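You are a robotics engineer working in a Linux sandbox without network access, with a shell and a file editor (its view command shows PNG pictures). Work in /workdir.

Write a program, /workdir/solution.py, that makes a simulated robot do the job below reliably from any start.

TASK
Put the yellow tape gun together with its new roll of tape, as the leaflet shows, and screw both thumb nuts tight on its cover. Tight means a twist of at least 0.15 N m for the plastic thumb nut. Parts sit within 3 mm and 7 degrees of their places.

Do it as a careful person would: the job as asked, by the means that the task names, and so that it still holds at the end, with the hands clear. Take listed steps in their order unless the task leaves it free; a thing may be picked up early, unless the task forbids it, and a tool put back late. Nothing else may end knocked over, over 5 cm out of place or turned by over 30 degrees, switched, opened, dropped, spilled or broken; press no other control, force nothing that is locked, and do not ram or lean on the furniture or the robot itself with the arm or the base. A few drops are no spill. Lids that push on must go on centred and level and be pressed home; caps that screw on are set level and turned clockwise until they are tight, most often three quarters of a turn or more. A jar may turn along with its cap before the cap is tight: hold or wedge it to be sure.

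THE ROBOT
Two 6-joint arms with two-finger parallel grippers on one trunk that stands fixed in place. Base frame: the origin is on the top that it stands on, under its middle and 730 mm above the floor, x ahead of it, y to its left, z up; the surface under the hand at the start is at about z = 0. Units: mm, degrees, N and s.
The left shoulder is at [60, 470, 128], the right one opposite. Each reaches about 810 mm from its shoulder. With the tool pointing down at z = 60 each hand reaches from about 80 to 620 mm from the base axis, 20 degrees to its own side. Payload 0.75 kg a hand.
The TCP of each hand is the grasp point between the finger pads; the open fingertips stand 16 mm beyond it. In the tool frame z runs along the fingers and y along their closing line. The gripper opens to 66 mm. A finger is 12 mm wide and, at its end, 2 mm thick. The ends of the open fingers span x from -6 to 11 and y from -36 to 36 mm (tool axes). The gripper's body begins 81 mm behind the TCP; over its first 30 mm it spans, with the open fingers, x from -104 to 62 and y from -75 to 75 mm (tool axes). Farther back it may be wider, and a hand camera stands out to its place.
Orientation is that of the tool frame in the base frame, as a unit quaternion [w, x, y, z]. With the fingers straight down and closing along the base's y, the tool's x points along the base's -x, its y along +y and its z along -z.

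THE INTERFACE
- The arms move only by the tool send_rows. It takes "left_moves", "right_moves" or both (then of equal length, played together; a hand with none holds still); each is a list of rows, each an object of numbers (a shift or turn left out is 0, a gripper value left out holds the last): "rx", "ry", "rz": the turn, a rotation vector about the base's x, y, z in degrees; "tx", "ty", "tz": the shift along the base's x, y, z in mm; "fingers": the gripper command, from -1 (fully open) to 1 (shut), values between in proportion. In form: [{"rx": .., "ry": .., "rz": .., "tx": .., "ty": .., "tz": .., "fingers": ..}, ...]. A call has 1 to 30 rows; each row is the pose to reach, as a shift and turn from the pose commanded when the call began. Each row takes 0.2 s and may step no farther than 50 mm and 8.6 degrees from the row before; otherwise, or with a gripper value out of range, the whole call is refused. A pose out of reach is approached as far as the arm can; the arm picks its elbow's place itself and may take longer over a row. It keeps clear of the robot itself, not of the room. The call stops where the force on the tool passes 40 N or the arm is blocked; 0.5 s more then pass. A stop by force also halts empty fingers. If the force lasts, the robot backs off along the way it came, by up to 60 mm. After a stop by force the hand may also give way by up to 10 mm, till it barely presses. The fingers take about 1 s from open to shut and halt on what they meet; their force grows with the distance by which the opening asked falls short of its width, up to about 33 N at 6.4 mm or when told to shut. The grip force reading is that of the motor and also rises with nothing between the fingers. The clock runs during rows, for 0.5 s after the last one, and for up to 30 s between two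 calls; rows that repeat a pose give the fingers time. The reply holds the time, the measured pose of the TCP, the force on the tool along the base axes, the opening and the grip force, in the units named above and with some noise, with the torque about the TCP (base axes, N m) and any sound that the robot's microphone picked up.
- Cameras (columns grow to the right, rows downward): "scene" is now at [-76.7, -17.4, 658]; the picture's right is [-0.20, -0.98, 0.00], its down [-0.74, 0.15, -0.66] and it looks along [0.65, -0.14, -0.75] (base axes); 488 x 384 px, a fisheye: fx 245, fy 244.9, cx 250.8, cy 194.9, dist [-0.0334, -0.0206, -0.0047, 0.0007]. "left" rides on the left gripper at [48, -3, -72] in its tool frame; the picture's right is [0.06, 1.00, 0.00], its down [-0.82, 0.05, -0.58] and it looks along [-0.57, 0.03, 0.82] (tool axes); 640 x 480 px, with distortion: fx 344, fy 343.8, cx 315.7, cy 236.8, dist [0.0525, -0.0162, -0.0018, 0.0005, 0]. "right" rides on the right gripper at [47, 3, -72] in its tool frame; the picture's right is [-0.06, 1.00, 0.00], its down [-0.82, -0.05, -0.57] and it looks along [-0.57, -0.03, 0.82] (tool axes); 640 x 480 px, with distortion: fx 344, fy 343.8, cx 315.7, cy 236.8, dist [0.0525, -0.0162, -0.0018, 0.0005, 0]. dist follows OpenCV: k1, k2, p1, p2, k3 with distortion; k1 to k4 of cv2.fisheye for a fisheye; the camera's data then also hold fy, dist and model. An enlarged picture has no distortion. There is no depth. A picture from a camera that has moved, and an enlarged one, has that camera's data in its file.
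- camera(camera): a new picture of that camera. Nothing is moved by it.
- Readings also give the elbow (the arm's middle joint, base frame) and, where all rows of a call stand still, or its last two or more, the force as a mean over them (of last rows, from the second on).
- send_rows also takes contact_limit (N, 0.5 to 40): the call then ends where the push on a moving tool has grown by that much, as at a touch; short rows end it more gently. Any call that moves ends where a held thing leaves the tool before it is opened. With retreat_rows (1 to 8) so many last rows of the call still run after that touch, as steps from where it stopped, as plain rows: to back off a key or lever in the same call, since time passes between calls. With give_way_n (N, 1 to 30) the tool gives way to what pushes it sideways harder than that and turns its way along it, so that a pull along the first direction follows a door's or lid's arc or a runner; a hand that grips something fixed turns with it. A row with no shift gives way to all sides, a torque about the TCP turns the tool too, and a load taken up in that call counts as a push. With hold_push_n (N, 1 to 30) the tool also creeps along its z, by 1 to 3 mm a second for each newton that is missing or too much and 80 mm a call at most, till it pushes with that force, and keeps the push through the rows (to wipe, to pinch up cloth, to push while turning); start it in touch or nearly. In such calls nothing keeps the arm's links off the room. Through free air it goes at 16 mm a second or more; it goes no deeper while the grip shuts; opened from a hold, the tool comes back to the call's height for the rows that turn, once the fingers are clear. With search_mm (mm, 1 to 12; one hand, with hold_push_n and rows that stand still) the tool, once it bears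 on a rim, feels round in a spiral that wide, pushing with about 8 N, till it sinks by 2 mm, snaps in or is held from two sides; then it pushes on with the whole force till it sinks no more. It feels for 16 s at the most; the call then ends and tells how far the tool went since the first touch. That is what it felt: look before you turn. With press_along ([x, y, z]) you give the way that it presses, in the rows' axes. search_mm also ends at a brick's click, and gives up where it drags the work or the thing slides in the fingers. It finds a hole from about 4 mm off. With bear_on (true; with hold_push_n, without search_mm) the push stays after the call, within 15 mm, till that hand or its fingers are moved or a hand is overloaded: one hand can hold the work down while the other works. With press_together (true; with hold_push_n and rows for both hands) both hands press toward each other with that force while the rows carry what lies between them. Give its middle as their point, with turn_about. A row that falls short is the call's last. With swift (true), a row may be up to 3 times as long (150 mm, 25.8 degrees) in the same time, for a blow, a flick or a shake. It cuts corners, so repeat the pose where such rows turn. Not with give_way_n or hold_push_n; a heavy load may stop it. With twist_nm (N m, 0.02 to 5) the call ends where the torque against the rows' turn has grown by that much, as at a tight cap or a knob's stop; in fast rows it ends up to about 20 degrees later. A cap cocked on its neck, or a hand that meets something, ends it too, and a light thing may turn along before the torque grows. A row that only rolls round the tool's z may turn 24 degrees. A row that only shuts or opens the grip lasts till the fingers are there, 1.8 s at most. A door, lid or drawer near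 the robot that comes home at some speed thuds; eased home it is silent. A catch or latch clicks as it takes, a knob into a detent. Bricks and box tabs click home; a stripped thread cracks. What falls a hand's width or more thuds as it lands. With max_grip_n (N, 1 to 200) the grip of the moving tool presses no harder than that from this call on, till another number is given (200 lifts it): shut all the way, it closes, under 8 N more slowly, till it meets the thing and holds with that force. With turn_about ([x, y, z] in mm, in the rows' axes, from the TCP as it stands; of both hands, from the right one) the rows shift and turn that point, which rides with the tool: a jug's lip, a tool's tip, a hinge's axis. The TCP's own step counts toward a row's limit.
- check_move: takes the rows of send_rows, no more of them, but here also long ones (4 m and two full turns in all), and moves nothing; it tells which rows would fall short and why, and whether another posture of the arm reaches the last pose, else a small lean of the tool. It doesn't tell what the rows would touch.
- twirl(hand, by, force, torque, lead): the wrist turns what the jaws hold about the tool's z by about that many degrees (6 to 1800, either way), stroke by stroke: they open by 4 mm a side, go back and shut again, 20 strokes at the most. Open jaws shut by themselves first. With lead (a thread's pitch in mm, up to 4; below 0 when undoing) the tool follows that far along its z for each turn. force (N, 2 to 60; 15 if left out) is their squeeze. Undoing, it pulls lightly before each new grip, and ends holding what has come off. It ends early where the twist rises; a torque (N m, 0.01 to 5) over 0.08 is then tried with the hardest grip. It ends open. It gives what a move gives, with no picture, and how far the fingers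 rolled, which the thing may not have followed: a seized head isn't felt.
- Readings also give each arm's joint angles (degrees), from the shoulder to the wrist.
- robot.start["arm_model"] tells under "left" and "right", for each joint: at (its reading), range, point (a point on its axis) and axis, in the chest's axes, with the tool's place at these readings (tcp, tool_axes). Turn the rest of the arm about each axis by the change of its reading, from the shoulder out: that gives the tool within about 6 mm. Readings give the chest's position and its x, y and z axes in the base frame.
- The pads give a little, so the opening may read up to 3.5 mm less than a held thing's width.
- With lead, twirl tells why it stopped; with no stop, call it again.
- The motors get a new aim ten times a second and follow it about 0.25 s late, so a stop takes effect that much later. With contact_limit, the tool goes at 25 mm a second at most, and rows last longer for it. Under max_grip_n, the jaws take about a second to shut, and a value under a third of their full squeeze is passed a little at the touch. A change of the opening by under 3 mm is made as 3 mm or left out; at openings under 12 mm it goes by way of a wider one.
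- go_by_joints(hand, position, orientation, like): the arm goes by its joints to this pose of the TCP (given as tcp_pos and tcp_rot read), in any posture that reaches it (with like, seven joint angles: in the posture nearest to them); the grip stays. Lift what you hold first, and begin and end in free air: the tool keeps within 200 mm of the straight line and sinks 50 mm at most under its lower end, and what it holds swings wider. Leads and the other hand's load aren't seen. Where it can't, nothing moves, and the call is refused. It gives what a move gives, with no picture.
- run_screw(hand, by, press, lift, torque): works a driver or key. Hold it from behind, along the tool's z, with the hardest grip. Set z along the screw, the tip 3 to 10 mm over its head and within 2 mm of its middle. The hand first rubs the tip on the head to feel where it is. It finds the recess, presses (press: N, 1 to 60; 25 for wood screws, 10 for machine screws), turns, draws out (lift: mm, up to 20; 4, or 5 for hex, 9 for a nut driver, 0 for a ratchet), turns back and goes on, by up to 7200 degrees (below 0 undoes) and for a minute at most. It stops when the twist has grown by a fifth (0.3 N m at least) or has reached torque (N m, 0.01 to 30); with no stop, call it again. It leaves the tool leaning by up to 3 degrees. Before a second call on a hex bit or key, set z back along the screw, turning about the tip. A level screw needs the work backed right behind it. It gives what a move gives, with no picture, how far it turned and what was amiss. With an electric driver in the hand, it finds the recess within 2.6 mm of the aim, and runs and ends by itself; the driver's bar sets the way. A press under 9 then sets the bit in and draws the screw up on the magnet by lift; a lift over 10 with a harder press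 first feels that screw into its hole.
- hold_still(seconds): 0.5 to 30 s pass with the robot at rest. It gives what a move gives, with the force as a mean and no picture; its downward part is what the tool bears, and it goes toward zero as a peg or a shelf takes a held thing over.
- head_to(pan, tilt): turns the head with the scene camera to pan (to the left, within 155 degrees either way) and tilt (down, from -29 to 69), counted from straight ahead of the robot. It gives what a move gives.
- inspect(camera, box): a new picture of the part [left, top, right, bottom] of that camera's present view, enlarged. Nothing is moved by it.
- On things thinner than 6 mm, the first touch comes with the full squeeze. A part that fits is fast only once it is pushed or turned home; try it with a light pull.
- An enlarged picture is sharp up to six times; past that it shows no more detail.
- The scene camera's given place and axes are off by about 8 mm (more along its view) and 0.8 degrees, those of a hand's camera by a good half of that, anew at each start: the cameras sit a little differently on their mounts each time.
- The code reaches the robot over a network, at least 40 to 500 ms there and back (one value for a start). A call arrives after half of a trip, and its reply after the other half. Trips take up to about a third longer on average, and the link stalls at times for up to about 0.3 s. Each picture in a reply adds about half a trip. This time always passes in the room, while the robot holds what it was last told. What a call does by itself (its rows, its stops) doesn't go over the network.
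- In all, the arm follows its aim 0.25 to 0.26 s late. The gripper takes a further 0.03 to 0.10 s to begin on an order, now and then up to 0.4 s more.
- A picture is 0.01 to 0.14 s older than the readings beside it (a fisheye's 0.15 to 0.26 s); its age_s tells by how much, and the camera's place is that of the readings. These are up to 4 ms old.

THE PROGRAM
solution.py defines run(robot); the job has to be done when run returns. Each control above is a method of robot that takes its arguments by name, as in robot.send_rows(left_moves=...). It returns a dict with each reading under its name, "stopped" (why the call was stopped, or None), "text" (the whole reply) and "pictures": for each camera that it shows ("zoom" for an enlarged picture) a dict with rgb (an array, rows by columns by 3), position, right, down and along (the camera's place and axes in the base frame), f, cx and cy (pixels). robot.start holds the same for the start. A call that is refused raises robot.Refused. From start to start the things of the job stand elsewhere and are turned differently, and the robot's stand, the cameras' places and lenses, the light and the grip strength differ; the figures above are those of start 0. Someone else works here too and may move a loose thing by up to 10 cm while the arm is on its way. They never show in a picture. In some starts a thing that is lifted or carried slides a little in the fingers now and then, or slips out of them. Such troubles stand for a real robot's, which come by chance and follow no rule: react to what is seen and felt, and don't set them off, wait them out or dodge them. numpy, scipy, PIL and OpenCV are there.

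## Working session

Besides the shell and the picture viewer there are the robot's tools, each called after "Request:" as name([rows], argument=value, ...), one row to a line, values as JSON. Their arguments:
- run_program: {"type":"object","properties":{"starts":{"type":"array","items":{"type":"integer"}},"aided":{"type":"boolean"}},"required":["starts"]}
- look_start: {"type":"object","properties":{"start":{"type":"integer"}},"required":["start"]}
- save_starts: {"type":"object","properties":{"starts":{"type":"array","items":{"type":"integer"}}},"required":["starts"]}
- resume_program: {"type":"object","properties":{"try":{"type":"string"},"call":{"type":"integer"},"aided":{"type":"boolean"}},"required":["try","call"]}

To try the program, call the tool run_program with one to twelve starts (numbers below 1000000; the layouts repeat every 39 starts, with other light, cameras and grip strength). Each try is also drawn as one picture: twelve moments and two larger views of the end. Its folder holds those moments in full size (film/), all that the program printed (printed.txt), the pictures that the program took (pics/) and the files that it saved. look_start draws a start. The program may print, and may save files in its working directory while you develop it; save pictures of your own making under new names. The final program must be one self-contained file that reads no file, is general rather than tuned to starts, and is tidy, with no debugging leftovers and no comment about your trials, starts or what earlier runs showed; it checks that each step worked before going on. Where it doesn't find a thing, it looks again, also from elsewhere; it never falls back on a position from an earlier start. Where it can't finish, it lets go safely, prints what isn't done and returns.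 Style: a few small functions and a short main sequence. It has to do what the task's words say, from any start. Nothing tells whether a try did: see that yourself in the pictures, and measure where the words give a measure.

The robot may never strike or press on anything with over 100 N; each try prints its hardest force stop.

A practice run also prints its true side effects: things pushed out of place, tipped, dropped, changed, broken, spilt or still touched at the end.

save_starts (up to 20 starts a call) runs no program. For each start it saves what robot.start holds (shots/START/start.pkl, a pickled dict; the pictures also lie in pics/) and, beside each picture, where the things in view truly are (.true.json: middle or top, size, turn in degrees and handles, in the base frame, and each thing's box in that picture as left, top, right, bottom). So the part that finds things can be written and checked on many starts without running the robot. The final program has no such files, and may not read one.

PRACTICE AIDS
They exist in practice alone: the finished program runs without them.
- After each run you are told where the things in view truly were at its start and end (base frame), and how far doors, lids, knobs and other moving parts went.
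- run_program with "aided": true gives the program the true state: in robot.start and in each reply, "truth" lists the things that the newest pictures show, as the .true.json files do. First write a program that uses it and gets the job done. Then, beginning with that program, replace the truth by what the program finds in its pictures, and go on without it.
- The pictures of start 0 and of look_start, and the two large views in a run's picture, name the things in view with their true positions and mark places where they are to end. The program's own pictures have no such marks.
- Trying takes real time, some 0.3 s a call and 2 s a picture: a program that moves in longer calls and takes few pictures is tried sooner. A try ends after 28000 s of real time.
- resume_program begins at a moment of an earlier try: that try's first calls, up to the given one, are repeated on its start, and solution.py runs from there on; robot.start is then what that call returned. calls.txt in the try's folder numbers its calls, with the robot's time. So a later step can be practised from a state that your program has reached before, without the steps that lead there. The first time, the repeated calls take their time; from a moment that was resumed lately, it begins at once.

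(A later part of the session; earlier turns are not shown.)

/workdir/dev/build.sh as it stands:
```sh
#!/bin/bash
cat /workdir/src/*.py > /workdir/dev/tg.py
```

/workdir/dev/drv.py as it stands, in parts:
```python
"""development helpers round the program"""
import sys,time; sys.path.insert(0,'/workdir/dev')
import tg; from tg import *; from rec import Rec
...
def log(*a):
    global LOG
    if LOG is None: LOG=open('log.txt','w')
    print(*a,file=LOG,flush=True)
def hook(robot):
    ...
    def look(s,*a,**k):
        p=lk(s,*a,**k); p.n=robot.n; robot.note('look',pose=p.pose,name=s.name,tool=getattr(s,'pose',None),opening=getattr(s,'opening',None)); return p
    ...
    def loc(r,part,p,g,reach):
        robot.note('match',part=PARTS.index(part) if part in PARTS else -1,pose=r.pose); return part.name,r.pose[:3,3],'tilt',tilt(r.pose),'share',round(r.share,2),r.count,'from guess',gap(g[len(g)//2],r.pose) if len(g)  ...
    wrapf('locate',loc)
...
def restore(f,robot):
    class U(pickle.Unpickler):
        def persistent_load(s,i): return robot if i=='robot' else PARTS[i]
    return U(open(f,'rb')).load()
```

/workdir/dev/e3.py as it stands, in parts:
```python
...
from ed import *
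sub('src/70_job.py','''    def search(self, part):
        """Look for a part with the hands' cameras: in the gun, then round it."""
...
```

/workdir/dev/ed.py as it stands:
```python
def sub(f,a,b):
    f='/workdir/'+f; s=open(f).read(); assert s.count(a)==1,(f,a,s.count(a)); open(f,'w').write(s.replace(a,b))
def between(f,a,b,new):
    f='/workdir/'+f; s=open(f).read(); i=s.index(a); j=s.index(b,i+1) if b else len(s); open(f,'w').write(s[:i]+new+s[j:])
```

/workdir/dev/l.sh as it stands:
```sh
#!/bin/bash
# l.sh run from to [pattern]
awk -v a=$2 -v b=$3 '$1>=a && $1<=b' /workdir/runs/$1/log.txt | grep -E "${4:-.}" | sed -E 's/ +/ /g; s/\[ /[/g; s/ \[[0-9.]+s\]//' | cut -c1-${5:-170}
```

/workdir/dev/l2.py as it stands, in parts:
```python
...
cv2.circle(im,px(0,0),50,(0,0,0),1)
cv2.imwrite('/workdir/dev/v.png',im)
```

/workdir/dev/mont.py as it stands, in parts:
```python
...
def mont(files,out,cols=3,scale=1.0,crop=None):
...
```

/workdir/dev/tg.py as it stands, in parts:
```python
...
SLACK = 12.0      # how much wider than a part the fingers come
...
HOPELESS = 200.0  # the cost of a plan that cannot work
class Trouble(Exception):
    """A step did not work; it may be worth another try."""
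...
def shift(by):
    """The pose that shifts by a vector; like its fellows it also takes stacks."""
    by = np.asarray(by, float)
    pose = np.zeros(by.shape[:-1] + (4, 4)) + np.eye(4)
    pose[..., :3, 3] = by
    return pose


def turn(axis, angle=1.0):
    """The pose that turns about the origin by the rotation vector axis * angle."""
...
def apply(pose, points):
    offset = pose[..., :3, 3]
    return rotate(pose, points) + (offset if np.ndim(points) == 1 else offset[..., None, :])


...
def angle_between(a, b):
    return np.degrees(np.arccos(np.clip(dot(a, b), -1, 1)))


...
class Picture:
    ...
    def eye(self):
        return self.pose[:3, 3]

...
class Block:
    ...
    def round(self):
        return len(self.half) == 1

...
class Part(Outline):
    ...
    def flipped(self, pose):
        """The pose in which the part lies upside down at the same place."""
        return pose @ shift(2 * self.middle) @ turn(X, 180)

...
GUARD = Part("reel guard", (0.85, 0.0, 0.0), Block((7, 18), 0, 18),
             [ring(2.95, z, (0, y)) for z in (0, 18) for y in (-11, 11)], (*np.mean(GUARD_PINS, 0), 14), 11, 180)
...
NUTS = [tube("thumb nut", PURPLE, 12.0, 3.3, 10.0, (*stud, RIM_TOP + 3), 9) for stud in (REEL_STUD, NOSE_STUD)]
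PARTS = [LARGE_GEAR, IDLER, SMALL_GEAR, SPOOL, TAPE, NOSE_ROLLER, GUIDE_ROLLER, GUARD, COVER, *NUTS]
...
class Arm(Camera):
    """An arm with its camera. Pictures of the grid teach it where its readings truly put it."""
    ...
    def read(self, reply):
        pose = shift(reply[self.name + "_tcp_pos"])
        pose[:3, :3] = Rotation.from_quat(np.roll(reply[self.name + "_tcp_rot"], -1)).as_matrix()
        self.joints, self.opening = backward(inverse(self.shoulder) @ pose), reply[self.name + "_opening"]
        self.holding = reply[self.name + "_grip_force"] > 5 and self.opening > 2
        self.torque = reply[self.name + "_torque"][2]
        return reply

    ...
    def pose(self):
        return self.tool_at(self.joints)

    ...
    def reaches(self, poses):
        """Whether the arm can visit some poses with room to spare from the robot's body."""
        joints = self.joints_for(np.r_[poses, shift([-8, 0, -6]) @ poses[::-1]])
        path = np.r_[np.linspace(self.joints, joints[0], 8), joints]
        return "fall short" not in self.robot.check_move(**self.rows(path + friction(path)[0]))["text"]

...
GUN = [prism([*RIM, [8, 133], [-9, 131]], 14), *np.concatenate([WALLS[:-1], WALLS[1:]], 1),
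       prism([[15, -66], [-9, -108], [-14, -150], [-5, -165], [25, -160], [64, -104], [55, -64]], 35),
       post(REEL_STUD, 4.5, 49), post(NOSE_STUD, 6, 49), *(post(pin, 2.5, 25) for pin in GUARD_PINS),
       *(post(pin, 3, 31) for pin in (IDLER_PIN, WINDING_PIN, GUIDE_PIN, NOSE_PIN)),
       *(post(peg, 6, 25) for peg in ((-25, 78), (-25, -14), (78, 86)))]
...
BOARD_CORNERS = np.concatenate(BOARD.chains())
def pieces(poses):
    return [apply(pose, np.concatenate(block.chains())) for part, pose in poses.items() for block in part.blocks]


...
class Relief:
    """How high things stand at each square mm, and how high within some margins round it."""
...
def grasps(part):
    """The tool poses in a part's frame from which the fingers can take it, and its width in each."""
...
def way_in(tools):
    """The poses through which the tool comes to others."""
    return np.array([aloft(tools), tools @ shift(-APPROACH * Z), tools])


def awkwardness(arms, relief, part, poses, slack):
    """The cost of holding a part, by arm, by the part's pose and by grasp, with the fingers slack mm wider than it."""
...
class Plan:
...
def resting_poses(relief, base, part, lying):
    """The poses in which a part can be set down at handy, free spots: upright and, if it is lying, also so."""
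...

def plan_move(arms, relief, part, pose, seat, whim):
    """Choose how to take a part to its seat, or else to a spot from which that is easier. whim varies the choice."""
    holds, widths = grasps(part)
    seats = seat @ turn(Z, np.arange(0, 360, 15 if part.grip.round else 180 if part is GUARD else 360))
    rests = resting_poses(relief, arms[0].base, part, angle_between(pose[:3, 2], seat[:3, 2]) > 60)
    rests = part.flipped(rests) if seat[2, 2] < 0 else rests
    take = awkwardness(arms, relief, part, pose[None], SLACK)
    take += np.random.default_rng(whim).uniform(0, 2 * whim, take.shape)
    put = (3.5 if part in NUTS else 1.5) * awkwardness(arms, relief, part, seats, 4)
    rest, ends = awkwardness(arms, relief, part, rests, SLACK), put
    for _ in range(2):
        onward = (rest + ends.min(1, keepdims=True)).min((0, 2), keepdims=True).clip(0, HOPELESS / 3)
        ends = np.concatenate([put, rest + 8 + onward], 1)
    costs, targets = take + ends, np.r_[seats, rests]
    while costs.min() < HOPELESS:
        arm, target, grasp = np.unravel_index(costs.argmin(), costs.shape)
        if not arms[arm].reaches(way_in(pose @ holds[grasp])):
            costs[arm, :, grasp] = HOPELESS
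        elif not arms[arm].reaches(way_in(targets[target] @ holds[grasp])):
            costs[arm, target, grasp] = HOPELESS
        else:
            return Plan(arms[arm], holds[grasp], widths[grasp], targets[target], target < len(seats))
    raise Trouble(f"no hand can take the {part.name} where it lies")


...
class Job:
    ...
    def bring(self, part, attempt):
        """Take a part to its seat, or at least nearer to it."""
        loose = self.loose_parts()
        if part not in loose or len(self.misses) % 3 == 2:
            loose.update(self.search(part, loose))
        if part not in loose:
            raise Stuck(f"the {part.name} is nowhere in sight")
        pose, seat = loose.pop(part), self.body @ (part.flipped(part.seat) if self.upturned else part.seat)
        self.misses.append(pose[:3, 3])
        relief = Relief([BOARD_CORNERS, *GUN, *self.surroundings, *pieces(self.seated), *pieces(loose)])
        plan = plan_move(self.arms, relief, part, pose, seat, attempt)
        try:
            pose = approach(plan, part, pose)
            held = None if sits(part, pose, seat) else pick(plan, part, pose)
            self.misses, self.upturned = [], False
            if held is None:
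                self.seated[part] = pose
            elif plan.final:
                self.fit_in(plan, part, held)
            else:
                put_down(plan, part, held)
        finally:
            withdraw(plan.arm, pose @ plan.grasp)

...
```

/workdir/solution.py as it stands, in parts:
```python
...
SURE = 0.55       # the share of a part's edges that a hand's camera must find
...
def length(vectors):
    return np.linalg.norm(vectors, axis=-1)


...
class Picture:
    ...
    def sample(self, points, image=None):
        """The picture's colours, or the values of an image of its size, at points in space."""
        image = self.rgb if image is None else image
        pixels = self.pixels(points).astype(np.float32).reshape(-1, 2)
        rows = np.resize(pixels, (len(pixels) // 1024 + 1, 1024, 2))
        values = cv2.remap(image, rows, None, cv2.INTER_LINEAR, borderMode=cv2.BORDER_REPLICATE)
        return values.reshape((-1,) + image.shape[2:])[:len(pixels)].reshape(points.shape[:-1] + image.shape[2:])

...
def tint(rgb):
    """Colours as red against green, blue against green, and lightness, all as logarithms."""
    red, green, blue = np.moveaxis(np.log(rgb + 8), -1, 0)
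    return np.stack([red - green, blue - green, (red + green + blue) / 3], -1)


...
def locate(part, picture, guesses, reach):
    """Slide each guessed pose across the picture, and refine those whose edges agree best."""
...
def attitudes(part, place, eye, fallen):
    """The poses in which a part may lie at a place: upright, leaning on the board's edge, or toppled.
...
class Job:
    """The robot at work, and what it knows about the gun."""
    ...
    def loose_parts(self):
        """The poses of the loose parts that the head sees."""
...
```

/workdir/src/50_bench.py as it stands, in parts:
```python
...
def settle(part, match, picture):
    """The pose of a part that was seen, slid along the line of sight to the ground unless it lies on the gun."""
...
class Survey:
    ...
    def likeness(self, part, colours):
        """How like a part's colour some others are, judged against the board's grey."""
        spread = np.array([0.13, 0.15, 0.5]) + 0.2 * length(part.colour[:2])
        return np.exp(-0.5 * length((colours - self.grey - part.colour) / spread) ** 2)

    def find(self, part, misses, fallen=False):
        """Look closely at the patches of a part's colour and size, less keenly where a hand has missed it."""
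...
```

Request:
resume_program(try="039_start2038", call=829)

```text
start 2038: the program ran to its end; ended at 1236 s after 114 calls; force stops 0; side effects: none; picture: runs/041_start2038/film.png
truly, at the start (base frame, mm): large reel gear middle [195.0, -259.0, 22.0], turned 175.0 degrees; idler gear middle [227.0, -355.0, 22.0], turned -47.0 degrees; small winding gear middle [358.0, -477.0, 22.0], turned 93.0 degrees; adhesive tape roll middle [438.0, -473.0, 17.0], turned 146.0 degrees; take-up spool middle [490.0, -552.0, 18.0], turned -150.0 degrees; guide roller middle [245.0, -166.0, 21.0], turned 117.0 degrees; nose roller middle [166.0, 23.0, 10.0], turned 90.0 degrees; reel guard middle [166.0, -89.0, 7.0], turned 109.0 degrees; tape gun cover middle [395.0, 117.0, 19.0], turned 118.0 degrees; plastic thumb nut middle [110.0, 71.0, 5.0], turned 5.0 degrees; plastic thumb nut middle [265.0, 165.0, 16.0], turned 169.0 degrees; wooden stamp middle [290.0, 570.0, 11.0], turned -82.0 degrees; box leaflet middle [519.0, 730.0, 133.0], turned -90.0 degrees; tape gun body middle [386.0, -192.0, 30.0], turned -90.0 degrees; grey project board middle [345.0, -180.0, 13.0], turned -90.0 degrees; tape gun leaflet middle [610.0, -180.0, 133.0], turned -90.0 degrees
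truly, at the end (base frame, mm): large reel gear middle [379.0, -196.0, 26.0], turned 167.0 degrees; idler gear middle [361.0, -157.0, 26.0], turned 68.0 degrees; adhesive tape roll middle [380.0, -196.0, 27.0], turned 173.0 degrees; reel guard middle [225.0, -10.0, 20.0], turned -90.0 degrees; tape gun cover middle [395.0, 117.0, 19.0], turned 118.0 degrees; plastic thumb nut middle [110.0, 71.0, 5.0], turned 5.0 degrees; plastic thumb nut middle [265.0, 165.0, 16.0], turned 169.0 degrees; wooden stamp middle [290.0, 570.0, 11.0], turned -82.0 degrees; tape gun body middle [386.0, -193.0, 30.0], turned -89.0 degrees; box leaflet middle [519.0, 730.0, 133.0], turned -90.0 degrees; grey project board middle [345.0, -180.0, 13.0], turned -90.0 degrees; white tray middle [230.0, -780.0, 14.0], turned -90.0 degrees; tape gun leaflet middle [610.0, -180.0, 133.0], turned -90.0 degrees
```

```bash
cd /workdir && cp dev/good_v2.py solution.py; cat runs/041*/log.txt
```

```text
take 0 [70. 32. 80. -1. 68. 74.] [1, 1, 1, 1, 1, 1, 1]
take 15 [ 76.  30.  85. -17.  62.  88.] [1, 1, 1, 1, 1, 1, 1]
take 28 [ 82.  30.  89. -33.  61. 102.] [1, 1, 1, 1, 1, 1, 1]
take 39 [ 86.  31.  91. -45.  63. 113.] [1, 1, 1, 1, 1, 1, 1]
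take 0 [  71.   32.   80.   -1.   68. -105.] [1, 1, 1, 1, 1, 1, 1]
take 15 [ 77.  30.  86. -17.  62. -91.] [1, 1, 1, 1, 1, 1, 1]
take 28 [ 82.  30.  89. -33.  61. -77.] [1, 1, 1, 1, 1, 1, 1]
take 39 [ 87.  32.  91. -45.  63. -66.] [0, 0, 0, 0, 0, 0, 0]
right hand would fall short: row 10, 11 (row 10: the arm would meet the robot's body; short by 35.0 mm and 0.0 degrees; no clear posture reaches the last pose from here; it does with the tool turned by [1.0, 15.0, 1.0] degrees about the base axes)
put 0 [39. 29. 85. -1. 66. 43.] [1, 1, 1, 1, 1, 1, 1]
put 15 [ 43.  23.  97. -14.  50.  55.] [1, 1, 1, 1, 1, 1, 1]
put 28 [ 48.  19. 107. -33.  39.  75.] [1, 1, 1, 1, 1, 1, 1]
put 39 [ 51.  18. 113. -57.  36.  99.] [1, 1, 1, 1, 1, 1, 1]
put 0 [  39.   28.   86.   -1.   65. -137.] [1, 1, 1, 1, 1, 1, 1]
put 15 [  44.   22.   99.  -14.   49. -124.] [1, 1, 1, 1, 1, 1, 1]
put 28 [  48.   19.  108.  -34.   39. -104.] [1, 1, 1, 1, 1, 1, 1]
put 39 [ 52.  18. 114. -58.  36. -79.] [1, 1, 1, 1, 1, 1, 1]
```

```bash
cd /workdir && cat > dev/e4.py <<'EOF'
import sys; sys.path.insert(0,'/workdir/dev')
from ed import *
between('src/50_bench.py','def plan_move(',None,'''def cheapest(costs):
    return np.unravel_index(costs.argmin(), costs.shape)


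def cheapest_way(costs, seats, detour):
    """The first visits, each as arm, place and grasp, on a part's cheapest way to a seat.

    The places are the part's own, then so many seats, then rests; detour is the cost of using a rest.
    """
    take, put, rest = np.split(costs, [1, 1 + seats], 1)
    ends = put
    for _ in range(2):
        onward = (rest + ends.min(1, keepdims=True)).clip(0, HOPELESS / 3)
        ends = np.concatenate([put, rest + detour + onward.min((0, 2), keepdims=True)], 1)
    arm, end, grasp = cheapest(take + ends)
    visits = [(arm, 0, grasp), (arm, 1 + end, grasp)]
    if end >= seats and onward[:, end - seats].min() < HOPELESS / 3:
        arm, grasp = cheapest(onward[:, end - seats])
        visits.append((arm, 1 + end, grasp))
    return visits if (take + ends).min() < HOPELESS else []


def plan_move(arms, relief, part, pose, seat, whim):
    """Choose how to take a part to its seat, or else to a spot from which that is easier. whim varies the choice."""
    holds, widths = grasps(part)
    seats = seat @ turn(Z, np.arange(0, 360, 15 if part.grip.round else 180 if part is GUARD else 360))
    rests = resting_poses(relief, arms[0].base, part, angle_between(pose[:3, 2], seat[:3, 2]) > 60)
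    rests = part.flipped(rests) if seat[2, 2] < 0 else rests
    take = awkwardness(arms, relief, part, pose[None], SLACK)
    take += np.random.default_rng(whim).uniform(0, 2 * whim, take.shape)
    put = (3.5 if part in NUTS else 1.5) * awkwardness(arms, relief, part, seats, 4)
    costs = np.concatenate([take, put, awkwardness(arms, relief, part, rests, SLACK)], 1)
    places = np.r_[pose[None], seats, rests]
    tools = places[:, None] @ holds
    while visits := cheapest_way(costs, len(seats), 8 + whim ** 2 / 2):
        for arm, place, grasp in visits:
            if not arms[arm].reaches(way_in(tools[place, grasp])):
                costs[arm, abs(tools - tools[place, grasp]).max((2, 3)) < 0.01] = HOPELESS
                break
        else:
            arm, place, grasp = visits[1]
            return Plan(arms[arm], holds[grasp], widths[grasp], places[place], place <= len(seats))
    raise Trouble(f"no hand can take the {part.name} where it lies")

''')
sub('src/70_job.py','''        relief = Relief([BOARD_CORNERS, *GUN, *self.surroundings, *pieces(self.seated), *pieces(loose)])
''','''        gun = [apply(self.body, corners) for corners in GUN]
        relief = Relief([BOARD_CORNERS, *gun, *self.surroundings, *pieces(self.seated), *pieces(loose)])
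''')
EOF
tail -c 120 src/50_bench.py | od -c | tail -3; python3 dev/e4.py; bash dev/build.sh; grep -n -B4 "\-- handling" dev/tg.py; cd dev; cat > tg2.py <<'EOF'
from drv import *
job=restore('/workdir/runs/040_start2038/state49.pkl',None); part=GUARD; holds,widths=grasps(part)
rng=np.random.default_rng(0)
for k in range(12):
    body=shift(rng.uniform(-1.5,1.5,3)*[1,1,0])@turn(Z,rng.uniform(-1,1)); out=[]
    seated={p:shift(rng.uniform(-.7,.7,3))@body@p.seat for p in PARTS[:7]}
    for B in (np.eye(4),body):
        relief=Relief([BOARD_CORNERS,*(apply(B,c) for c in GUN),*job.surroundings,*pieces(seated)])
        put=1.5*awkwardness(job.arms,relief,part,(body@part.seat)[None],4); out.append(np.sort(put.ravel())[:8].round())
    print(*out)
Arm.reaches=lambda s,p:True
for w in range(4):
    r=plan_move(job.arms,relief,GUARD,shift([-120,170,11]),body@GUARD.seat,w); print(r.arm.name,r.final,r.width)
EOF
python3 tg2.py
```

```text
0000140   n   a   m   e   }       w   h   e   r   e       i   t       l
0000160   i   e   s   "   )  \n  \n  \n
0000170
1122-            arm, place, grasp = visits[1]
1123-            return Plan(arms[arm], holds[grasp], widths[grasp], places[place], place <= len(seats))
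1124-    raise Trouble(f"no hand can take the {part.name} where it lies")
1125-
1126:# ---------------------------------------------------------------- handling
[12. 16. 20. 23. 60. 62. 80. 80.] [ 9. 12. 12. 16. 22. 24. 66. 68.]
[ 9. 12. 12. 16. 20. 21. 66. 68.] [12. 13. 16. 16. 22. 24. 66. 68.]
[26. 27. 29. 31. 65. 67. 80. 80.] [12. 13. 16. 16. 22. 24. 66. 68.]
[ 9. 12. 13. 15. 15. 19. 66. 68.] [13. 15. 16. 16. 17. 19. 66. 68.]
[ 9. 12. 16. 17. 21. 25. 71. 72.] [13. 16. 21. 22. 24. 25. 71. 72.]
[ 9. 12. 12. 16. 16. 17. 66. 68.] [12. 16. 20. 22. 23. 24. 69. 70.]
[ 9. 12. 13. 15. 15. 19. 38. 38.] [13. 15. 16. 19. 22. 24. 66. 68.]
[26. 27. 29. 31. 65. 67. 82. 82.] [12. 13. 16. 16. 16. 17. 71. 72.]
[13. 15. 16. 19. 60. 62. 80. 80.] [13. 15. 16. 19. 22. 24. 66. 68.]
[12. 13. 16. 16. 22. 24. 80. 80.] [12. 13. 16. 16. 22. 24. 66. 68.]
[ 9. 12. 12. 16. 16. 17. 66. 68.] [12. 16. 20. 23. 60. 62. 66. 68.]
[ 26.  27.  29.  31.  65.  67. 103. 105.] [12. 16. 20. 22. 23. 24. 66. 68.]
right True 36
right True 36
right True 36
right True 36
```

```bash
cd /workdir && python3 - <<'EOF'
f='/workdir/src/50_bench.py'; s=open(f).read().rstrip('\n')+'\n\n\n'; open(f,'w').write(s)
EOF
bash dev/build.sh; cp dev/tg.py solution.py; cp solution.py dev/good_v3.py; awk 'length>120' solution.py | wc -l; python3 -B -c "import solution"; grep -c cheapest_way solution.py
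```

```text
0
2
```

Request:
run_program(starts=[2038,2044,2050,2052,2055,2057,2061])

```text
start 2038: the program ran to its end; ended at 1471 s after 991 calls; force stops 0; side effects: none; picture: runs/042_start2038/film.png
truly, at the start (base frame, mm): large reel gear middle [195.0, -259.0, 22.0], turned 175.0 degrees; idler gear middle [227.0, -355.0, 22.0], turned -47.0 degrees; small winding gear middle [358.0, -477.0, 22.0], turned 93.0 degrees; adhesive tape roll middle [438.0, -473.0, 17.0], turned 146.0 degrees; take-up spool middle [490.0, -552.0, 18.0], turned -150.0 degrees; guide roller middle [245.0, -166.0, 21.0], turned 117.0 degrees; nose roller middle [166.0, 23.0, 10.0], turned 90.0 degrees; reel guard middle [166.0, -89.0, 7.0], turned 109.0 degrees; tape gun cover middle [395.0, 117.0, 19.0], turned 118.0 degrees; plastic thumb nut middle [110.0, 71.0, 5.0], turned 5.0 degrees; plastic thumb nut middle [265.0, 165.0, 16.0], turned 169.0 degrees; wooden stamp middle [290.0, 570.0, 11.0], turned -82.0 degrees; box leaflet middle [519.0, 730.0, 133.0], turned -90.0 degrees; tape gun body middle [386.0, -192.0, 30.0], turned -90.0 degrees; grey project board middle [345.0, -180.0, 13.0], turned -90.0 degrees; tape gun leaflet middle [610.0, -180.0, 133.0], turned -90.0 degrees
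truly, at the end (base frame, mm): large reel gear middle [380.0, -196.0, 26.0], turned 156.0 degrees; idler gear middle [362.0, -157.0, 26.0], turned 19.0 degrees; small winding gear middle [386.0, -134.0, 26.0], turned -150.0 degrees; adhesive tape roll middle [379.0, -196.0, 27.0], turned 119.0 degrees; take-up spool middle [387.0, -134.0, 28.0], turned -66.0 degrees; guide roller middle [345.0, -118.0, 25.0], turned 15.0 degrees; reel guard middle [428.0, -179.0, 23.0], turned -91.0 degrees; tape gun cover middle [387.0, -150.0, 45.0], turned -91.0 degrees; plastic thumb nut middle [380.0, -196.0, 45.0], turned 101.0 degrees; plastic thumb nut middle [375.0, -92.0, 45.0], turned -86.0 degrees; wooden stamp middle [290.0, 570.0, 11.0], turned -82.0 degrees; tape gun body middle [386.0, -193.0, 30.0], turned -91.0 degrees; box leaflet middle [519.0, 730.0, 133.0], turned -90.0 degrees; grey project board middle [345.0, -180.0, 13.0], turned -90.0 degrees; white tray middle [230.0, -780.0, 14.0], turned -90.0 degrees; tape gun leaflet middle [610.0, -180.0, 133.0], turned -90.0 degrees
Trying again: the left arm halted: stopped in row 6 (left hand): the held thing left the tool; the commanded pose is now the measured one.
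Trying again: the right arm halted: stopped in row 8 (right hand): the held thing left the tool; the commanded pose is now the measured one.
The twist on a thumb nut rose from 0.00 to 0.36 N m.
The twist on a thumb nut rose from 0.02 to 0.29 N m.
The tape gun is put together and both thumb nuts are tight.

start 2044: the program ran to its end; ended at 1163 s after 787 calls; force stops 0; side effects: none; picture: runs/042_start2044/film.png
truly, at the start (base frame, mm): large reel gear middle [161.0, -224.0, 16.0], turned -55.0 degrees; idler gear middle [183.0, -392.0, 19.0], turned 63.0 degrees; small winding gear middle [329.0, -459.0, 22.0], turned -133.0 degrees; adhesive tape roll middle [449.0, -367.0, 17.0], turned 151.0 degrees; take-up spool middle [291.0, -376.0, 18.0], turned 177.0 degrees; nose roller middle [282.0, 22.0, 21.0], turned -84.0 degrees; reel guard middle [153.0, -127.0, 9.0], turned 103.0 degrees; tape gun cover middle [353.0, 198.0, 19.0], turned 14.0 degrees; plastic thumb nut middle [65.0, -75.0, 5.0], turned 149.0 degrees; plastic thumb nut middle [146.0, 198.0, 5.0], turned -149.0 degrees; grey project board middle [345.0, -80.0, 13.0], turned -90.0 degrees; tape gun body middle [386.0, -92.0, 30.0], turned -90.0 degrees; tape gun leaflet middle [617.0, -60.0, 133.0], turned -90.0 degrees; white tray middle [230.0, -680.0, 14.0], turned -90.0 degrees
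truly, at the end (base frame, mm): idler gear middle [361.0, -54.0, 26.0], turned -108.0 degrees; adhesive tape roll middle [380.0, -94.0, 27.0], turned -12.0 degrees; nose roller middle [345.0, 43.0, 25.0], turned -159.0 degrees; reel guard middle [427.0, -76.0, 23.0], turned 90.0 degrees; tape gun cover middle [386.0, -48.0, 45.0], turned -90.0 degrees; plastic thumb nut middle [373.0, 11.0, 45.0], turned 155.0 degrees; wooden stamp middle [290.0, 670.0, 11.0], turned -82.0 degrees; white tray middle [230.0, -680.0, 14.0], turned -90.0 degrees; paint pot middle [60.0, -690.0, 24.0], turned -90.0 degrees; tape gun body middle [386.0, -90.0, 30.0], turned -90.0 degrees; box leaflet middle [519.0, 830.0, 133.0], turned -90.0 degrees
Trying again: the tape roll is not where it should be.
The twist on a thumb nut rose from 0.04 to 0.32 N m.
The twist on a thumb nut rose from 0.02 to 0.30 N m.
The tape gun is put together and both thumb nuts are tight.

start 2050: the program ran to its end; ended at 1287 s after 778 calls; force stops 0; side effects: none; picture: runs/042_start2050/film.png
truly, at the start (base frame, mm): large reel gear middle [213.0, -512.0, 22.0], turned -98.0 degrees; idler gear middle [284.0, -517.0, 22.0], turned -92.0 degrees; small winding gear middle [348.0, -447.0, 22.0], turned -174.0 degrees; adhesive tape roll middle [494.0, -489.0, 17.0], turned -8.0 degrees; take-up spool middle [509.0, -401.0, 13.0], turned -158.0 degrees; nose roller middle [234.0, -256.0, 21.0], turned 125.0 degrees; reel guard middle [258.0, 12.0, 20.0], turned 69.0 degrees; tape gun cover middle [391.0, 141.0, 19.0], turned -90.0 degrees; plastic thumb nut middle [125.0, -142.0, 5.0], turned 175.0 degrees; plastic thumb nut middle [68.0, 133.0, 5.0], turned -148.0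 degrees; wooden stamp middle [290.0, 620.0, 11.0], turned -82.0 degrees; tape gun body middle [386.0, -142.0, 30.0], turned -90.0 degrees; box leaflet middle [518.0, 780.0, 133.0], turned -90.0 degrees; grey project board middle [345.0, -130.0, 13.0], turned -90.0 degrees; white tray middle [230.0, -730.0, 14.0], turned -90.0 degrees; tape gun leaflet middle [615.0, -126.0, 133.0], turned -90.0 degrees
truly, at the end (base frame, mm): small winding gear middle [387.0, -83.0, 26.0], turned 32.0 degrees; adhesive tape roll middle [380.0, -146.0, 27.0], turned -86.0 degrees; take-up spool middle [387.0, -83.0, 28.0], turned 171.0 degrees; guide roller middle [345.0, -67.0, 25.0], turned 67.0 degrees; reel guard middle [427.0, -129.0, 23.0], turned 89.0 degrees; tape gun cover middle [386.0, -101.0, 45.0], turned -91.0 degrees; plastic thumb nut middle [376.0, -42.0, 45.0], turned 68.0 degrees; wooden stamp middle [290.0, 620.0, 11.0], turned -82.0 degrees; white tray middle [230.0, -730.0, 14.0], turned -90.0 degrees; tape gun body middle [386.0, -143.0, 30.0], turned -91.0 degrees; box leaflet middle [518.0, 780.0, 133.0], turned -90.0 degrees; grey project board middle [345.0, -130.0, 13.0], turned -90.0 degrees
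The twist on a thumb nut rose from 0.01 to 0.29 N m.
Trying again: the thumb nut is not where it should be.
The twist on a thumb nut rose from 0.02 to 0.38 N m.
The tape gun is put together and both thumb nuts are tight.

start 2052: the program ran to its end; ended at 1621 s after 898 calls; force stops 0; side effects: none; picture: runs/042_start2052/film.png
truly, at the start (base frame, mm): large reel gear middle [222.0, -467.0, 22.0], turned 45.0 degrees; idler gear middle [199.0, -365.0, 22.0], turned 59.0 degrees; small winding gear middle [448.0, -527.0, 19.0], turned 45.0 degrees; adhesive tape roll middle [343.0, -533.0, 14.0], turned -32.0 degrees; take-up spool middle [507.0, -430.0, 14.0], turned -173.0 degrees; nose roller middle [179.0, 21.0, 10.0], turned 71.0 degrees; reel guard middle [155.0, -204.0, 9.0], turned -77.0 degrees; tape gun cover middle [440.0, 204.0, 19.0], turned -95.0 degrees; plastic thumb nut middle [277.0, 235.0, 16.0], turned -31.0 degrees; plastic thumb nut middle [226.0, 183.0, 16.0], turned -169.0 degrees; wooden stamp middle [290.0, 620.0, 11.0], turned -82.0 degrees; box leaflet middle [519.0, 780.0, 133.0], turned -90.0 degrees; tape gun body middle [386.0, -142.0, 30.0], turned -90.0 degrees; grey project board middle [345.0, -130.0, 13.0], turned -90.0 degrees
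truly, at the end (base frame, mm): idler gear middle [362.0, -107.0, 26.0], turned 73.0 degrees; small winding gear middle [386.0, -84.0, 26.0], turned -120.0 degrees; adhesive tape roll middle [380.0, -145.0, 27.0], turned -76.0 degrees; take-up spool middle [387.0, -84.0, 28.0], turned -173.0 degrees; guide roller middle [345.0, -68.0, 25.0], turned -44.0 degrees; nose roller middle [348.0, -10.0, 25.0], turned 90.0 degrees; reel guard middle [427.0, -129.0, 23.0], turned -91.0 degrees; tape gun cover middle [386.0, -100.0, 45.0], turned -91.0 degrees; plastic thumb nut middle [375.0, -42.0, 45.0], turned 169.0 degrees; wooden stamp middle [290.0, 620.0, 11.0], turned -82.0 degrees; white tray middle [230.0, -730.0, 14.0], turned -90.0 degrees; tape gun body middle [386.0, -143.0, 30.0], turned -91.0 degrees; box leaflet middle [519.0, 780.0, 133.0], turned -90.0 degrees; grey project board middle [345.0, -130.0, 13.0], turned -90.0 degrees
Trying again: the small gear is not where it should be.
Trying again: the small gear is not where it should be.
Trying again: the guide roller is not where it should be.
The twist on a thumb nut rose from 0.02 to 0.35 N m.
The twist on a thumb nut rose from 0.04 to 0.32 N m.
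The tape gun is put together and both thumb nuts are tight.

start 2055: the program ran to its end; ended at 1032 s after 767 calls; force stops 0; side effects: none; picture: runs/042_start2055/film.png
truly, at the start (base frame, mm): large reel gear middle [245.0, -357.0, 22.0], turned 115.0 degrees; idler gear middle [274.0, -121.0, 22.0], turned -173.0 degrees; small winding gear middle [351.0, -388.0, 22.0], turned 11.0 degrees; adhesive tape roll middle [483.0, -514.0, 17.0], turned -91.0 degrees; take-up spool middle [485.0, -431.0, 18.0], turned 154.0 degrees; nose roller middle [158.0, -381.0, 10.0], turned -44.0 degrees; reel guard middle [237.0, 88.0, 20.0], turned 176.0 degrees; tape gun cover middle [391.0, 141.0, 19.0], turned -90.0 degrees; plastic thumb nut middle [175.0, -155.0, 5.0], turned 168.0 degrees; plastic thumb nut middle [221.0, 202.0, 16.0], turned -114.0 degrees; wooden stamp middle [290.0, 620.0, 11.0], turned -82.0 degrees; tape gun body middle [386.0, -142.0, 30.0], turned -90.0 degrees; grey project board middle [345.0, -130.0, 13.0], turned -90.0 degrees; box leaflet middle [518.0, 780.0, 133.0], turned -90.0 degrees; white tray middle [230.0, -730.0, 14.0], turned -90.0 degrees
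truly, at the end (base frame, mm): large reel gear middle [380.0, -146.0, 26.0], turned 114.0 degrees; idler gear middle [363.0, -106.0, 26.0], turned 38.0 degrees; small winding gear middle [386.0, -83.0, 26.0], turned -143.0 degrees; adhesive tape roll middle [380.0, -145.0, 27.0], turned -112.0 degrees; take-up spool middle [387.0, -83.0, 28.0], turned 73.0 degrees; guide roller middle [345.0, -67.0, 25.0], turned -53.0 degrees; reel guard middle [428.0, -128.0, 23.0], turned 89.0 degrees; tape gun cover middle [387.0, -101.0, 45.0], turned -91.0 degrees; plastic thumb nut middle [376.0, -42.0, 45.0], turned 88.0 degrees; wooden stamp middle [290.0, 620.0, 11.0], turned -82.0 degrees; white tray middle [230.0, -730.0, 14.0], turned -90.0 degrees; tape gun body middle [386.0, -143.0, 30.0], turned -91.0 degrees; box leaflet middle [518.0, 780.0, 133.0], turned -90.0 degrees; grey project board middle [345.0, -130.0, 13.0], turned -90.0 degrees
The twist on a thumb nut rose from 0.03 to 0.31 N m.
The twist on a thumb nut rose from 0.00 to 0.33 N m.
The tape gun is put together and both thumb nuts are tight.

start 2057: the program ran to its end; ended at 1107 s after 770 calls; force stops 0; side effects: none; picture: runs/042_start2057/film.png
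truly, at the start (base frame, mm): large reel gear middle [255.0, -326.0, 22.0], turned -60.0 degrees; idler gear middle [171.0, -285.0, 16.0], turned 36.0 degrees; small winding gear middle [385.0, -345.0, 22.0], turned 42.0 degrees; adhesive tape roll middle [514.0, -416.0, 14.0], turned 38.0 degrees; take-up spool middle [391.0, -481.0, 13.0], turned 6.0 degrees; nose roller middle [171.0, -234.0, 10.0], turned 92.0 degrees; reel guard middle [206.0, 19.0, 20.0], turned 146.0 degrees; tape gun cover middle [326.0, 229.0, 19.0], turned -50.0 degrees; plastic thumb nut middle [121.0, -15.0, 5.0], turned -19.0 degrees; plastic thumb nut middle [177.0, -31.0, 5.0], turned 74.0 degrees; tape gun body middle [386.0, -92.0, 30.0], turned -90.0 degrees; wooden stamp middle [290.0, 670.0, 11.0], turned -82.0 degrees; grey project board middle [345.0, -80.0, 13.0], turned -90.0 degrees; box leaflet middle [519.0, 830.0, 133.0], turned -90.0 degrees; tape gun leaflet middle [610.0, -80.0, 133.0], turned -90.0 degrees; white tray middle [230.0, -680.0, 14.0], turned -90.0 degrees
truly, at the end (base frame, mm): idler gear middle [361.0, -54.0, 26.0], turned 41.0 degrees; adhesive tape roll middle [379.0, -94.0, 27.0], turned 14.0 degrees; nose roller middle [345.0, 43.0, 25.0], turned -5.0 degrees; reel guard middle [427.0, -75.0, 23.0], turned 90.0 degrees; tape gun cover middle [385.0, -48.0, 45.0], turned -90.0 degrees; plastic thumb nut middle [373.0, 11.0, 45.0], turned -9.0 degrees; wooden stamp middle [290.0, 670.0, 11.0], turned -82.0 degrees; white tray middle [230.0, -680.0, 14.0], turned -90.0 degrees; paint pot middle [60.0, -690.0, 24.0], turned -90.0 degrees; tape gun body middle [386.0, -90.0, 30.0], turned -90.0 degrees; box leaflet middle [519.0, 830.0, 133.0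], turned -90.0 degrees
The twist on a thumb nut rose from 0.03 to 0.34 N m.
The twist on a thumb nut rose from 0.04 to 0.30 N m.
The tape gun is put together and both thumb nuts are tight.

start 2061: the program ran to its end; ended at 1267 s after 791 calls; force stops 0; side effects: none; picture: runs/042_start2061/film.png
truly, at the start (base frame, mm): large reel gear middle [185.0, -340.0, 20.0], turned -130.0 degrees; idler gear middle [225.0, -238.0, 22.0], turned -45.0 degrees; small winding gear middle [384.0, -358.0, 22.0], turned -113.0 degrees; adhesive tape roll middle [505.0, -431.0, 16.0], turned 14.0 degrees; take-up spool middle [292.0, -466.0, 18.0], turned 172.0 degrees; nose roller middle [208.0, 121.0, 21.0], turned -171.0 degrees; reel guard middle [168.0, -67.0, 9.0], turned 65.0 degrees; tape gun cover middle [382.0, 227.0, 19.0], turned 76.0 degrees; plastic thumb nut middle [285.0, -74.0, 16.0], turned -8.0 degrees; plastic thumb nut middle [196.0, 168.0, 16.0], turned -91.0 degrees; grey project board middle [345.0, -80.0, 13.0], turned -90.0 degrees; tape gun body middle [386.0, -92.0, 30.0], turned -90.0 degrees; tape gun leaflet middle [610.0, -80.0, 133.0], turned -90.0 degrees
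truly, at the end (base frame, mm): idler gear middle [362.0, -54.0, 26.0], turned -17.0 degrees; adhesive tape roll middle [379.0, -93.0, 27.0], turned -14.0 degrees; nose roller middle [345.0, 42.0, 25.0], turned -7.0 degrees; reel guard middle [427.0, -75.0, 23.0], turned -90.0 degrees; tape gun cover middle [386.0, -48.0, 45.0], turned -90.0 degrees; plastic thumb nut middle [380.0, -94.0, 45.0], turned -16.0 degrees; plastic thumb nut middle [373.0, 10.0, 45.0], turned -169.0 degrees; wooden stamp middle [290.0, 670.0, 11.0], turned -82.0 degrees; white tray middle [230.0, -680.0, 14.0], turned -90.0 degrees; paint pot middle [60.0, -690.0, 24.0], turned -90.0 degrees; box leaflet middle [518.0, 830.0, 133.0], turned -90.0 degrees; tape gun body middle [386.0, -91.0, 30.0], turned -90.0 degrees
The twist on a thumb nut rose from 0.02 to 0.35 N m.
The twist on a thumb nut rose from 0.02 to 0.30 N m.
The tape gun is put together and both thumb nuts are tight.
```

```bash
cd /workdir; cat > dev/pl.py <<'EOF'
"""pl.py run from to: list the calls compactly with picture numbers; or pl.py run show n n n"""
import sys,glob,cv2; sys.path.insert(0,'/workdir/dev'); from mont import mont
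d=glob.glob('/workdir/runs/'+sys.argv[1])[0]
files=sorted(glob.glob(d+'/pics/*_zoom.png'),key=lambda f:int(f.split('/')[-1].split('_')[0]))
calls=[l.split() for l in open(d+'/calls.txt') if l[0].isdigit()]
P=dict(zip([int(c[0]) for c in calls if c[3]=='inspect'],files))
if sys.argv[2]=='show':
    ims=[]
    for n in map(int,sys.argv[3:]):
        im=cv2.imread(P[n])[...,::-1].copy(); cv2.putText(im,str(n),(4,26),0,1,(255,0,0),2); ims.append(im)
    mont(ims,'/workdir/dev/v.png',4,.5)
else: print(' '.join((c[0] if c[3]=='inspect' else c[3][0]) for c in calls[int(sys.argv[2]):int(sys.argv[3])]))
EOF
python3 dev/pl.py 042_start2052 130 330
```

```text
s s s s g 136 137 s s s s s s s s 146 s s s s 151 s g 154 155 156 157 158 159 160 161 162 163 164 165 166 167 168 c c s s g s 175 176 s g 179 180 181 182 183 184 185 186 187 188 189 190 191 192 193 194 195 196 197 198 199 c c s g s 205 206 s g 209 210 211 212 213 214 215 216 217 218 219 220 221 222 223 224 225 226 c s 229 230 231 232 233 234 235 236 237 g c c s g s 244 245 s s s s s s s s g 255 256 s s s 260 s s s s 265 s g 268 269 270 271 272 273 274 275 276 277 278 279 280 281 c c s g s 287 288 s s s s s s s s s g 299 300 s s s s 305 s s s s 310 s g 313 314 315 316 317 318 319 320 321 322 323 324 325 c c s s g
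```

```bash
cd /workdir && python3 dev/pl.py 042_start2052 show 167 168 175 176 199 205 206 245
```

```text
(no output)
```

View /workdir/dev/v.png

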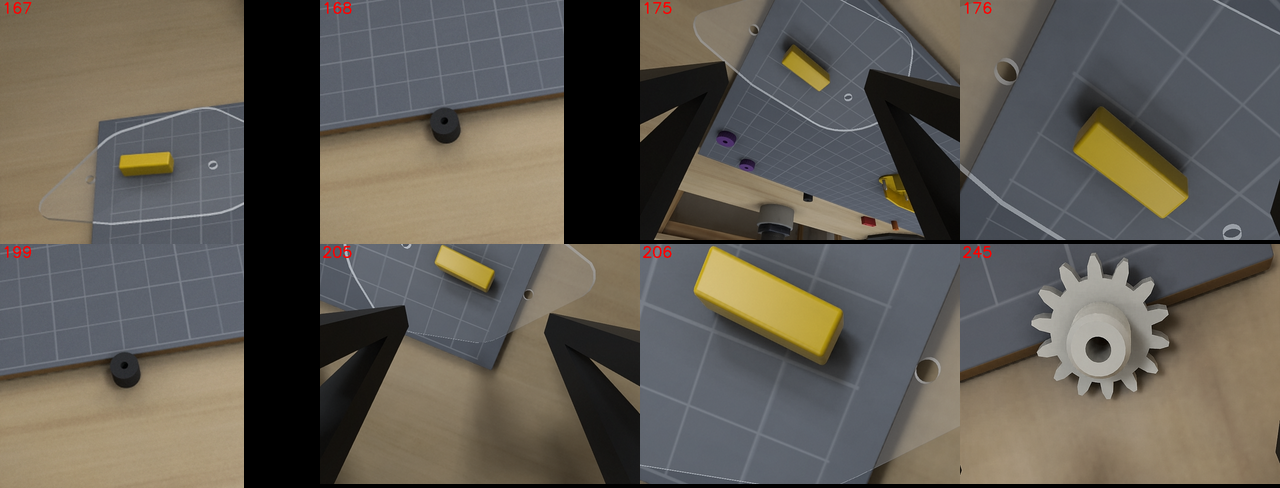

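```bash
cd /workdir && python3 dev/pl.py 042_start2052 show 165 166 167 192 193 194 195 196 197 198 225 226
```

```text
(no output)
```

View /workdir/dev/v.png

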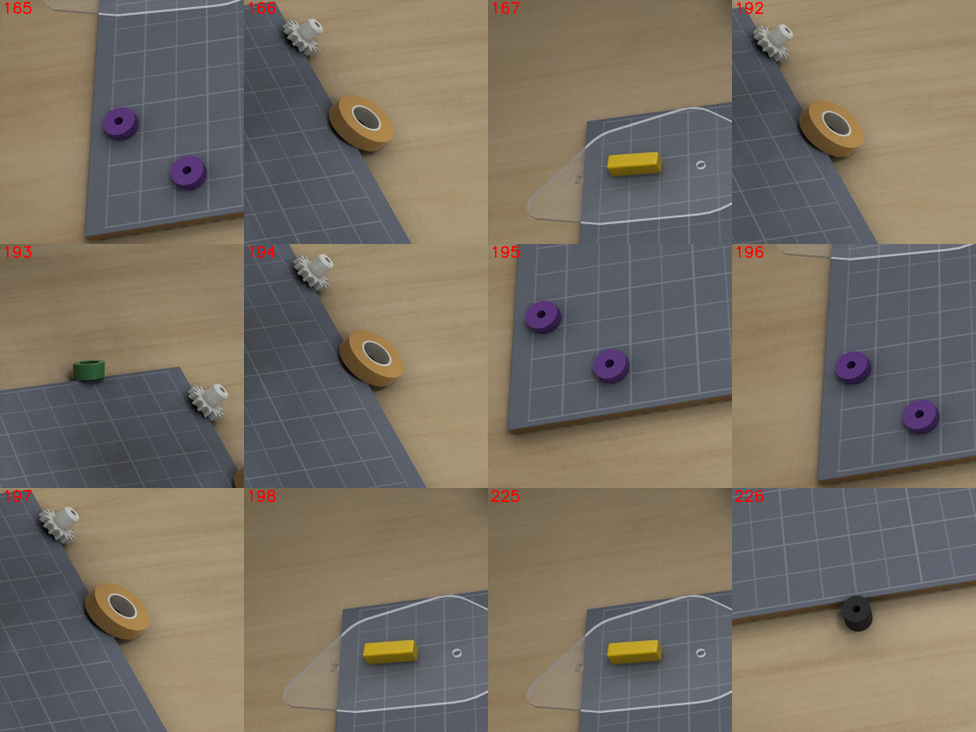

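```bash
cd /workdir && cat > dev/e5.py <<'EOF'
import sys; sys.path.insert(0,'/workdir/dev')
from ed import *
between('src/50_bench.py','''        for _ in range(6):
            place = self.POINTS''','''

class Relief''','''        finds = []
        for _ in range(6):
            place = self.POINTS.reshape(-1, 3)[score.argmax()]
            picture = self.camera.look(place, part.radius + 35)
            match = locate(part, picture, attitudes(part, place, picture.eye, fallen), 8 + 0.5 * size)
            inside = picture.sample(apply(match.pose, 0.75 * part.points + 0.25 * part.middle))
            off_colour = self.likeness(part, tint(inside)).mean() < 0.1
            finds.append((match.share - 0.15 * fallen - 0.15 * off_colour, match, picture))
            if finds[-1][0] > SURE + 0.17:
                break
            score[length(self.POINTS - place) < size + 5] = 0
        merit, match, picture = max(finds, key=lambda find: find[0])
        if merit < SURE:
            return None
        self.odd[length(self.POINTS - apply(match.pose, part.middle)) < size + 8] = 0
        return settle(part, match, picture)
''')
EOF
python3 dev/e5.py; bash dev/build.sh; cat > dev/res.py <<'EOF'
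import sys,os,glob; sys.path.insert(0,'/workdir/dev')
from drv import *
import traceback
def run(robot):
    robot=hook(robot)
    try:
        robot.start=dict(robot.hold_still(seconds=1)); robot.start['pictures']={c:robot.camera(camera=c)['pictures'][c] for c in('left','right','scene')}
        job=Job(robot); job.seated={p:p.seat for p in PARTS[:2]}
        for a in range(2): job.loose_parts()
    except Exception: log('PRINT',traceback.format_exc())
EOF
cp dev/res.py solution.py
```

```text
(no output)
```

Request:
resume_program(try="042_start2052", call=153)

```text
start 2052: the program ran to its end; ended at 416 s after 98 calls; force stops 0; side effects: none; picture: runs/043_start2052/film.png
truly, at the start (base frame, mm): large reel gear middle [222.0, -467.0, 22.0], turned 45.0 degrees; idler gear middle [199.0, -365.0, 22.0], turned 59.0 degrees; small winding gear middle [448.0, -527.0, 19.0], turned 45.0 degrees; adhesive tape roll middle [343.0, -533.0, 14.0], turned -32.0 degrees; take-up spool middle [507.0, -430.0, 14.0], turned -173.0 degrees; nose roller middle [179.0, 21.0, 10.0], turned 71.0 degrees; reel guard middle [155.0, -204.0, 9.0], turned -77.0 degrees; tape gun cover middle [440.0, 204.0, 19.0], turned -95.0 degrees; plastic thumb nut middle [277.0, 235.0, 16.0], turned -31.0 degrees; plastic thumb nut middle [226.0, 183.0, 16.0], turned -169.0 degrees; wooden stamp middle [290.0, 620.0, 11.0], turned -82.0 degrees; box leaflet middle [519.0, 780.0, 133.0], turned -90.0 degrees; tape gun body middle [386.0, -142.0, 30.0], turned -90.0 degrees; grey project board middle [345.0, -130.0, 13.0], turned -90.0 degrees
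truly, at the end (base frame, mm): large reel gear middle [380.0, -146.0, 26.0], turned 49.0 degrees; idler gear middle [361.0, -107.0, 26.0], turned 74.0 degrees; small winding gear middle [448.0, -527.0, 19.0], turned 45.0 degrees; adhesive tape roll middle [343.0, -533.0, 14.0], turned -32.0 degrees; take-up spool middle [507.0, -430.0, 14.0], turned -173.0 degrees; nose roller middle [179.0, 21.0, 10.0], turned 71.0 degrees; reel guard middle [155.0, -204.0, 9.0], turned -77.0 degrees; tape gun cover middle [440.0, 204.0, 19.0], turned -95.0 degrees; plastic thumb nut middle [277.0, 235.0, 16.0], turned -31.0 degrees; plastic thumb nut middle [226.0, 183.0, 16.0], turned -169.0 degrees; wooden stamp middle [290.0, 620.0, 11.0], turned -82.0 degrees; white tray middle [230.0, -730.0, 14.0], turned -90.0 degrees; tape gun body middle [385.0, -143.0, 30.0], turned -90.0 degrees; box leaflet middle [519.0, 780.0, 133.0], turned -90.0 degrees; grey project board middle [345.0, -130.0, 13.0], turned -90.0 degrees
```

```bash
cd /workdir && cp dev/good_v3.py solution.py; dev/l.sh 043_start2052 1 400 "locate|PRINT" 200 | sed 's/from guess//' | cut -c1-100 | head -44
```

```text
56 locate guide roller [-131.46 -100.01 10.05] tilt 0.0 share 0.89 72 
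57 locate reel guard [-191.18 -72.54 3.31] tilt 0.4 share 0.98 155 
58 locate cover [88.1 342.07 13.3 ] tilt 0.4 share 0.86 255 
59 locate take-up spool [153.4 -296.59 12.84] tilt 38.2 share 0.54 62 
60 locate take-up spool [-170.16 154.88 12.82] tilt 9.6 share 0.31 39 
61 locate take-up spool [96.17 -370.57 17.75] tilt 51.8 share 0.56 46 
62 locate take-up spool [157.46 -299.36 8.73] tilt 37.5 share 0.58 69 
63 locate take-up spool [-6.2 -396.62 9.81] tilt 17.7 share 0.35 44 
64 locate take-up spool [-5.21 -368.71 20.11] tilt 51.6 share 0.37 29 
65 locate thumb nut [-120.21 312.17 13.68] tilt 0.6 share 0.87 84 
66 locate thumb nut [-68.96 364.19 12.79] tilt 0.6 share 0.9 87 
67 locate tape roll [-5.69 -396.46 12.87] tilt 16.8 share 0.97 185 
68 locate small gear [116.05 363.81 4.86] tilt 50.8 share 0.53 32 
69 locate small gear [120.01 339.91 6.64] tilt 52.4 share 0.38 21 
70 locate small gear [56.41 254.01 8.28] tilt 1.6 share 0.18 43 
71 locate small gear [104.31 -392.79 8.56] tilt 30.1 share 0.86 163 
72 locate nose roller [-168.78 150.9 7.28] tilt 0.4 share 0.94 92 
79 locate guide roller [-131.34 -99.99 10.38] tilt 0.1 share 0.89 74 
80 locate reel guard [-191.12 -72.45 3.9 ] tilt 0.5 share 0.97 155 
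81 locate cover [90.48 343.06 10.75] tilt 0.1 share 0.85 251 
82 locate cover [-9.77 -395.81 16.62] tilt 4.5 share 0.19 57 
83 locate cover [3.57 -395.8 12.4 ] tilt 7.6 share 0.2 60 
84 locate cover [90.46 343.14 10.81] tilt 0.1 share 0.85 251 
85 locate cover [10.31 -401.6 2.85] tilt 9.8 share 0.2 59 
86 locate cover [88.51 342.29 13. ] tilt 0.5 share 0.87 258 
87 locate take-up spool [152.78 -295.99 13.41] tilt 39.3 share 0.56 60 
88 locate take-up spool [-165.75 154.85 13.32] tilt 29.3 share 0.31 36 
89 locate take-up spool [97.21 -371.28 16.41] tilt 51.5 share 0.5 41 
90 locate take-up spool [-4.67 -396.7 9.08] tilt 18.5 share 0.36 46 
91 locate take-up spool [-7.32 -378.49 15.19] tilt 30.5 share 0.3 37 
92 locate take-up spool [-145.33 -294.72 21.14] tilt 25.5 share 0.26 34 
93 locate thumb nut [-119.77 312.29 13.22] tilt 0.8 share 0.88 85 
94 locate thumb nut [-69.03 364.24 13.03] tilt 0.8 share 0.87 85 
95 locate tape roll [-5.84 -395.71 13.66] tilt 16.9 share 0.95 189 
96 locate small gear [115.58 364.75 4.84] tilt 51.1 share 0.52 33 
97 locate small gear [104.09 -392.07 9.16] tilt 30.1 share 0.83 162 
98 locate nose roller [-168.66 150.85 7.54] tilt 0.3 share 0.94 93 
```

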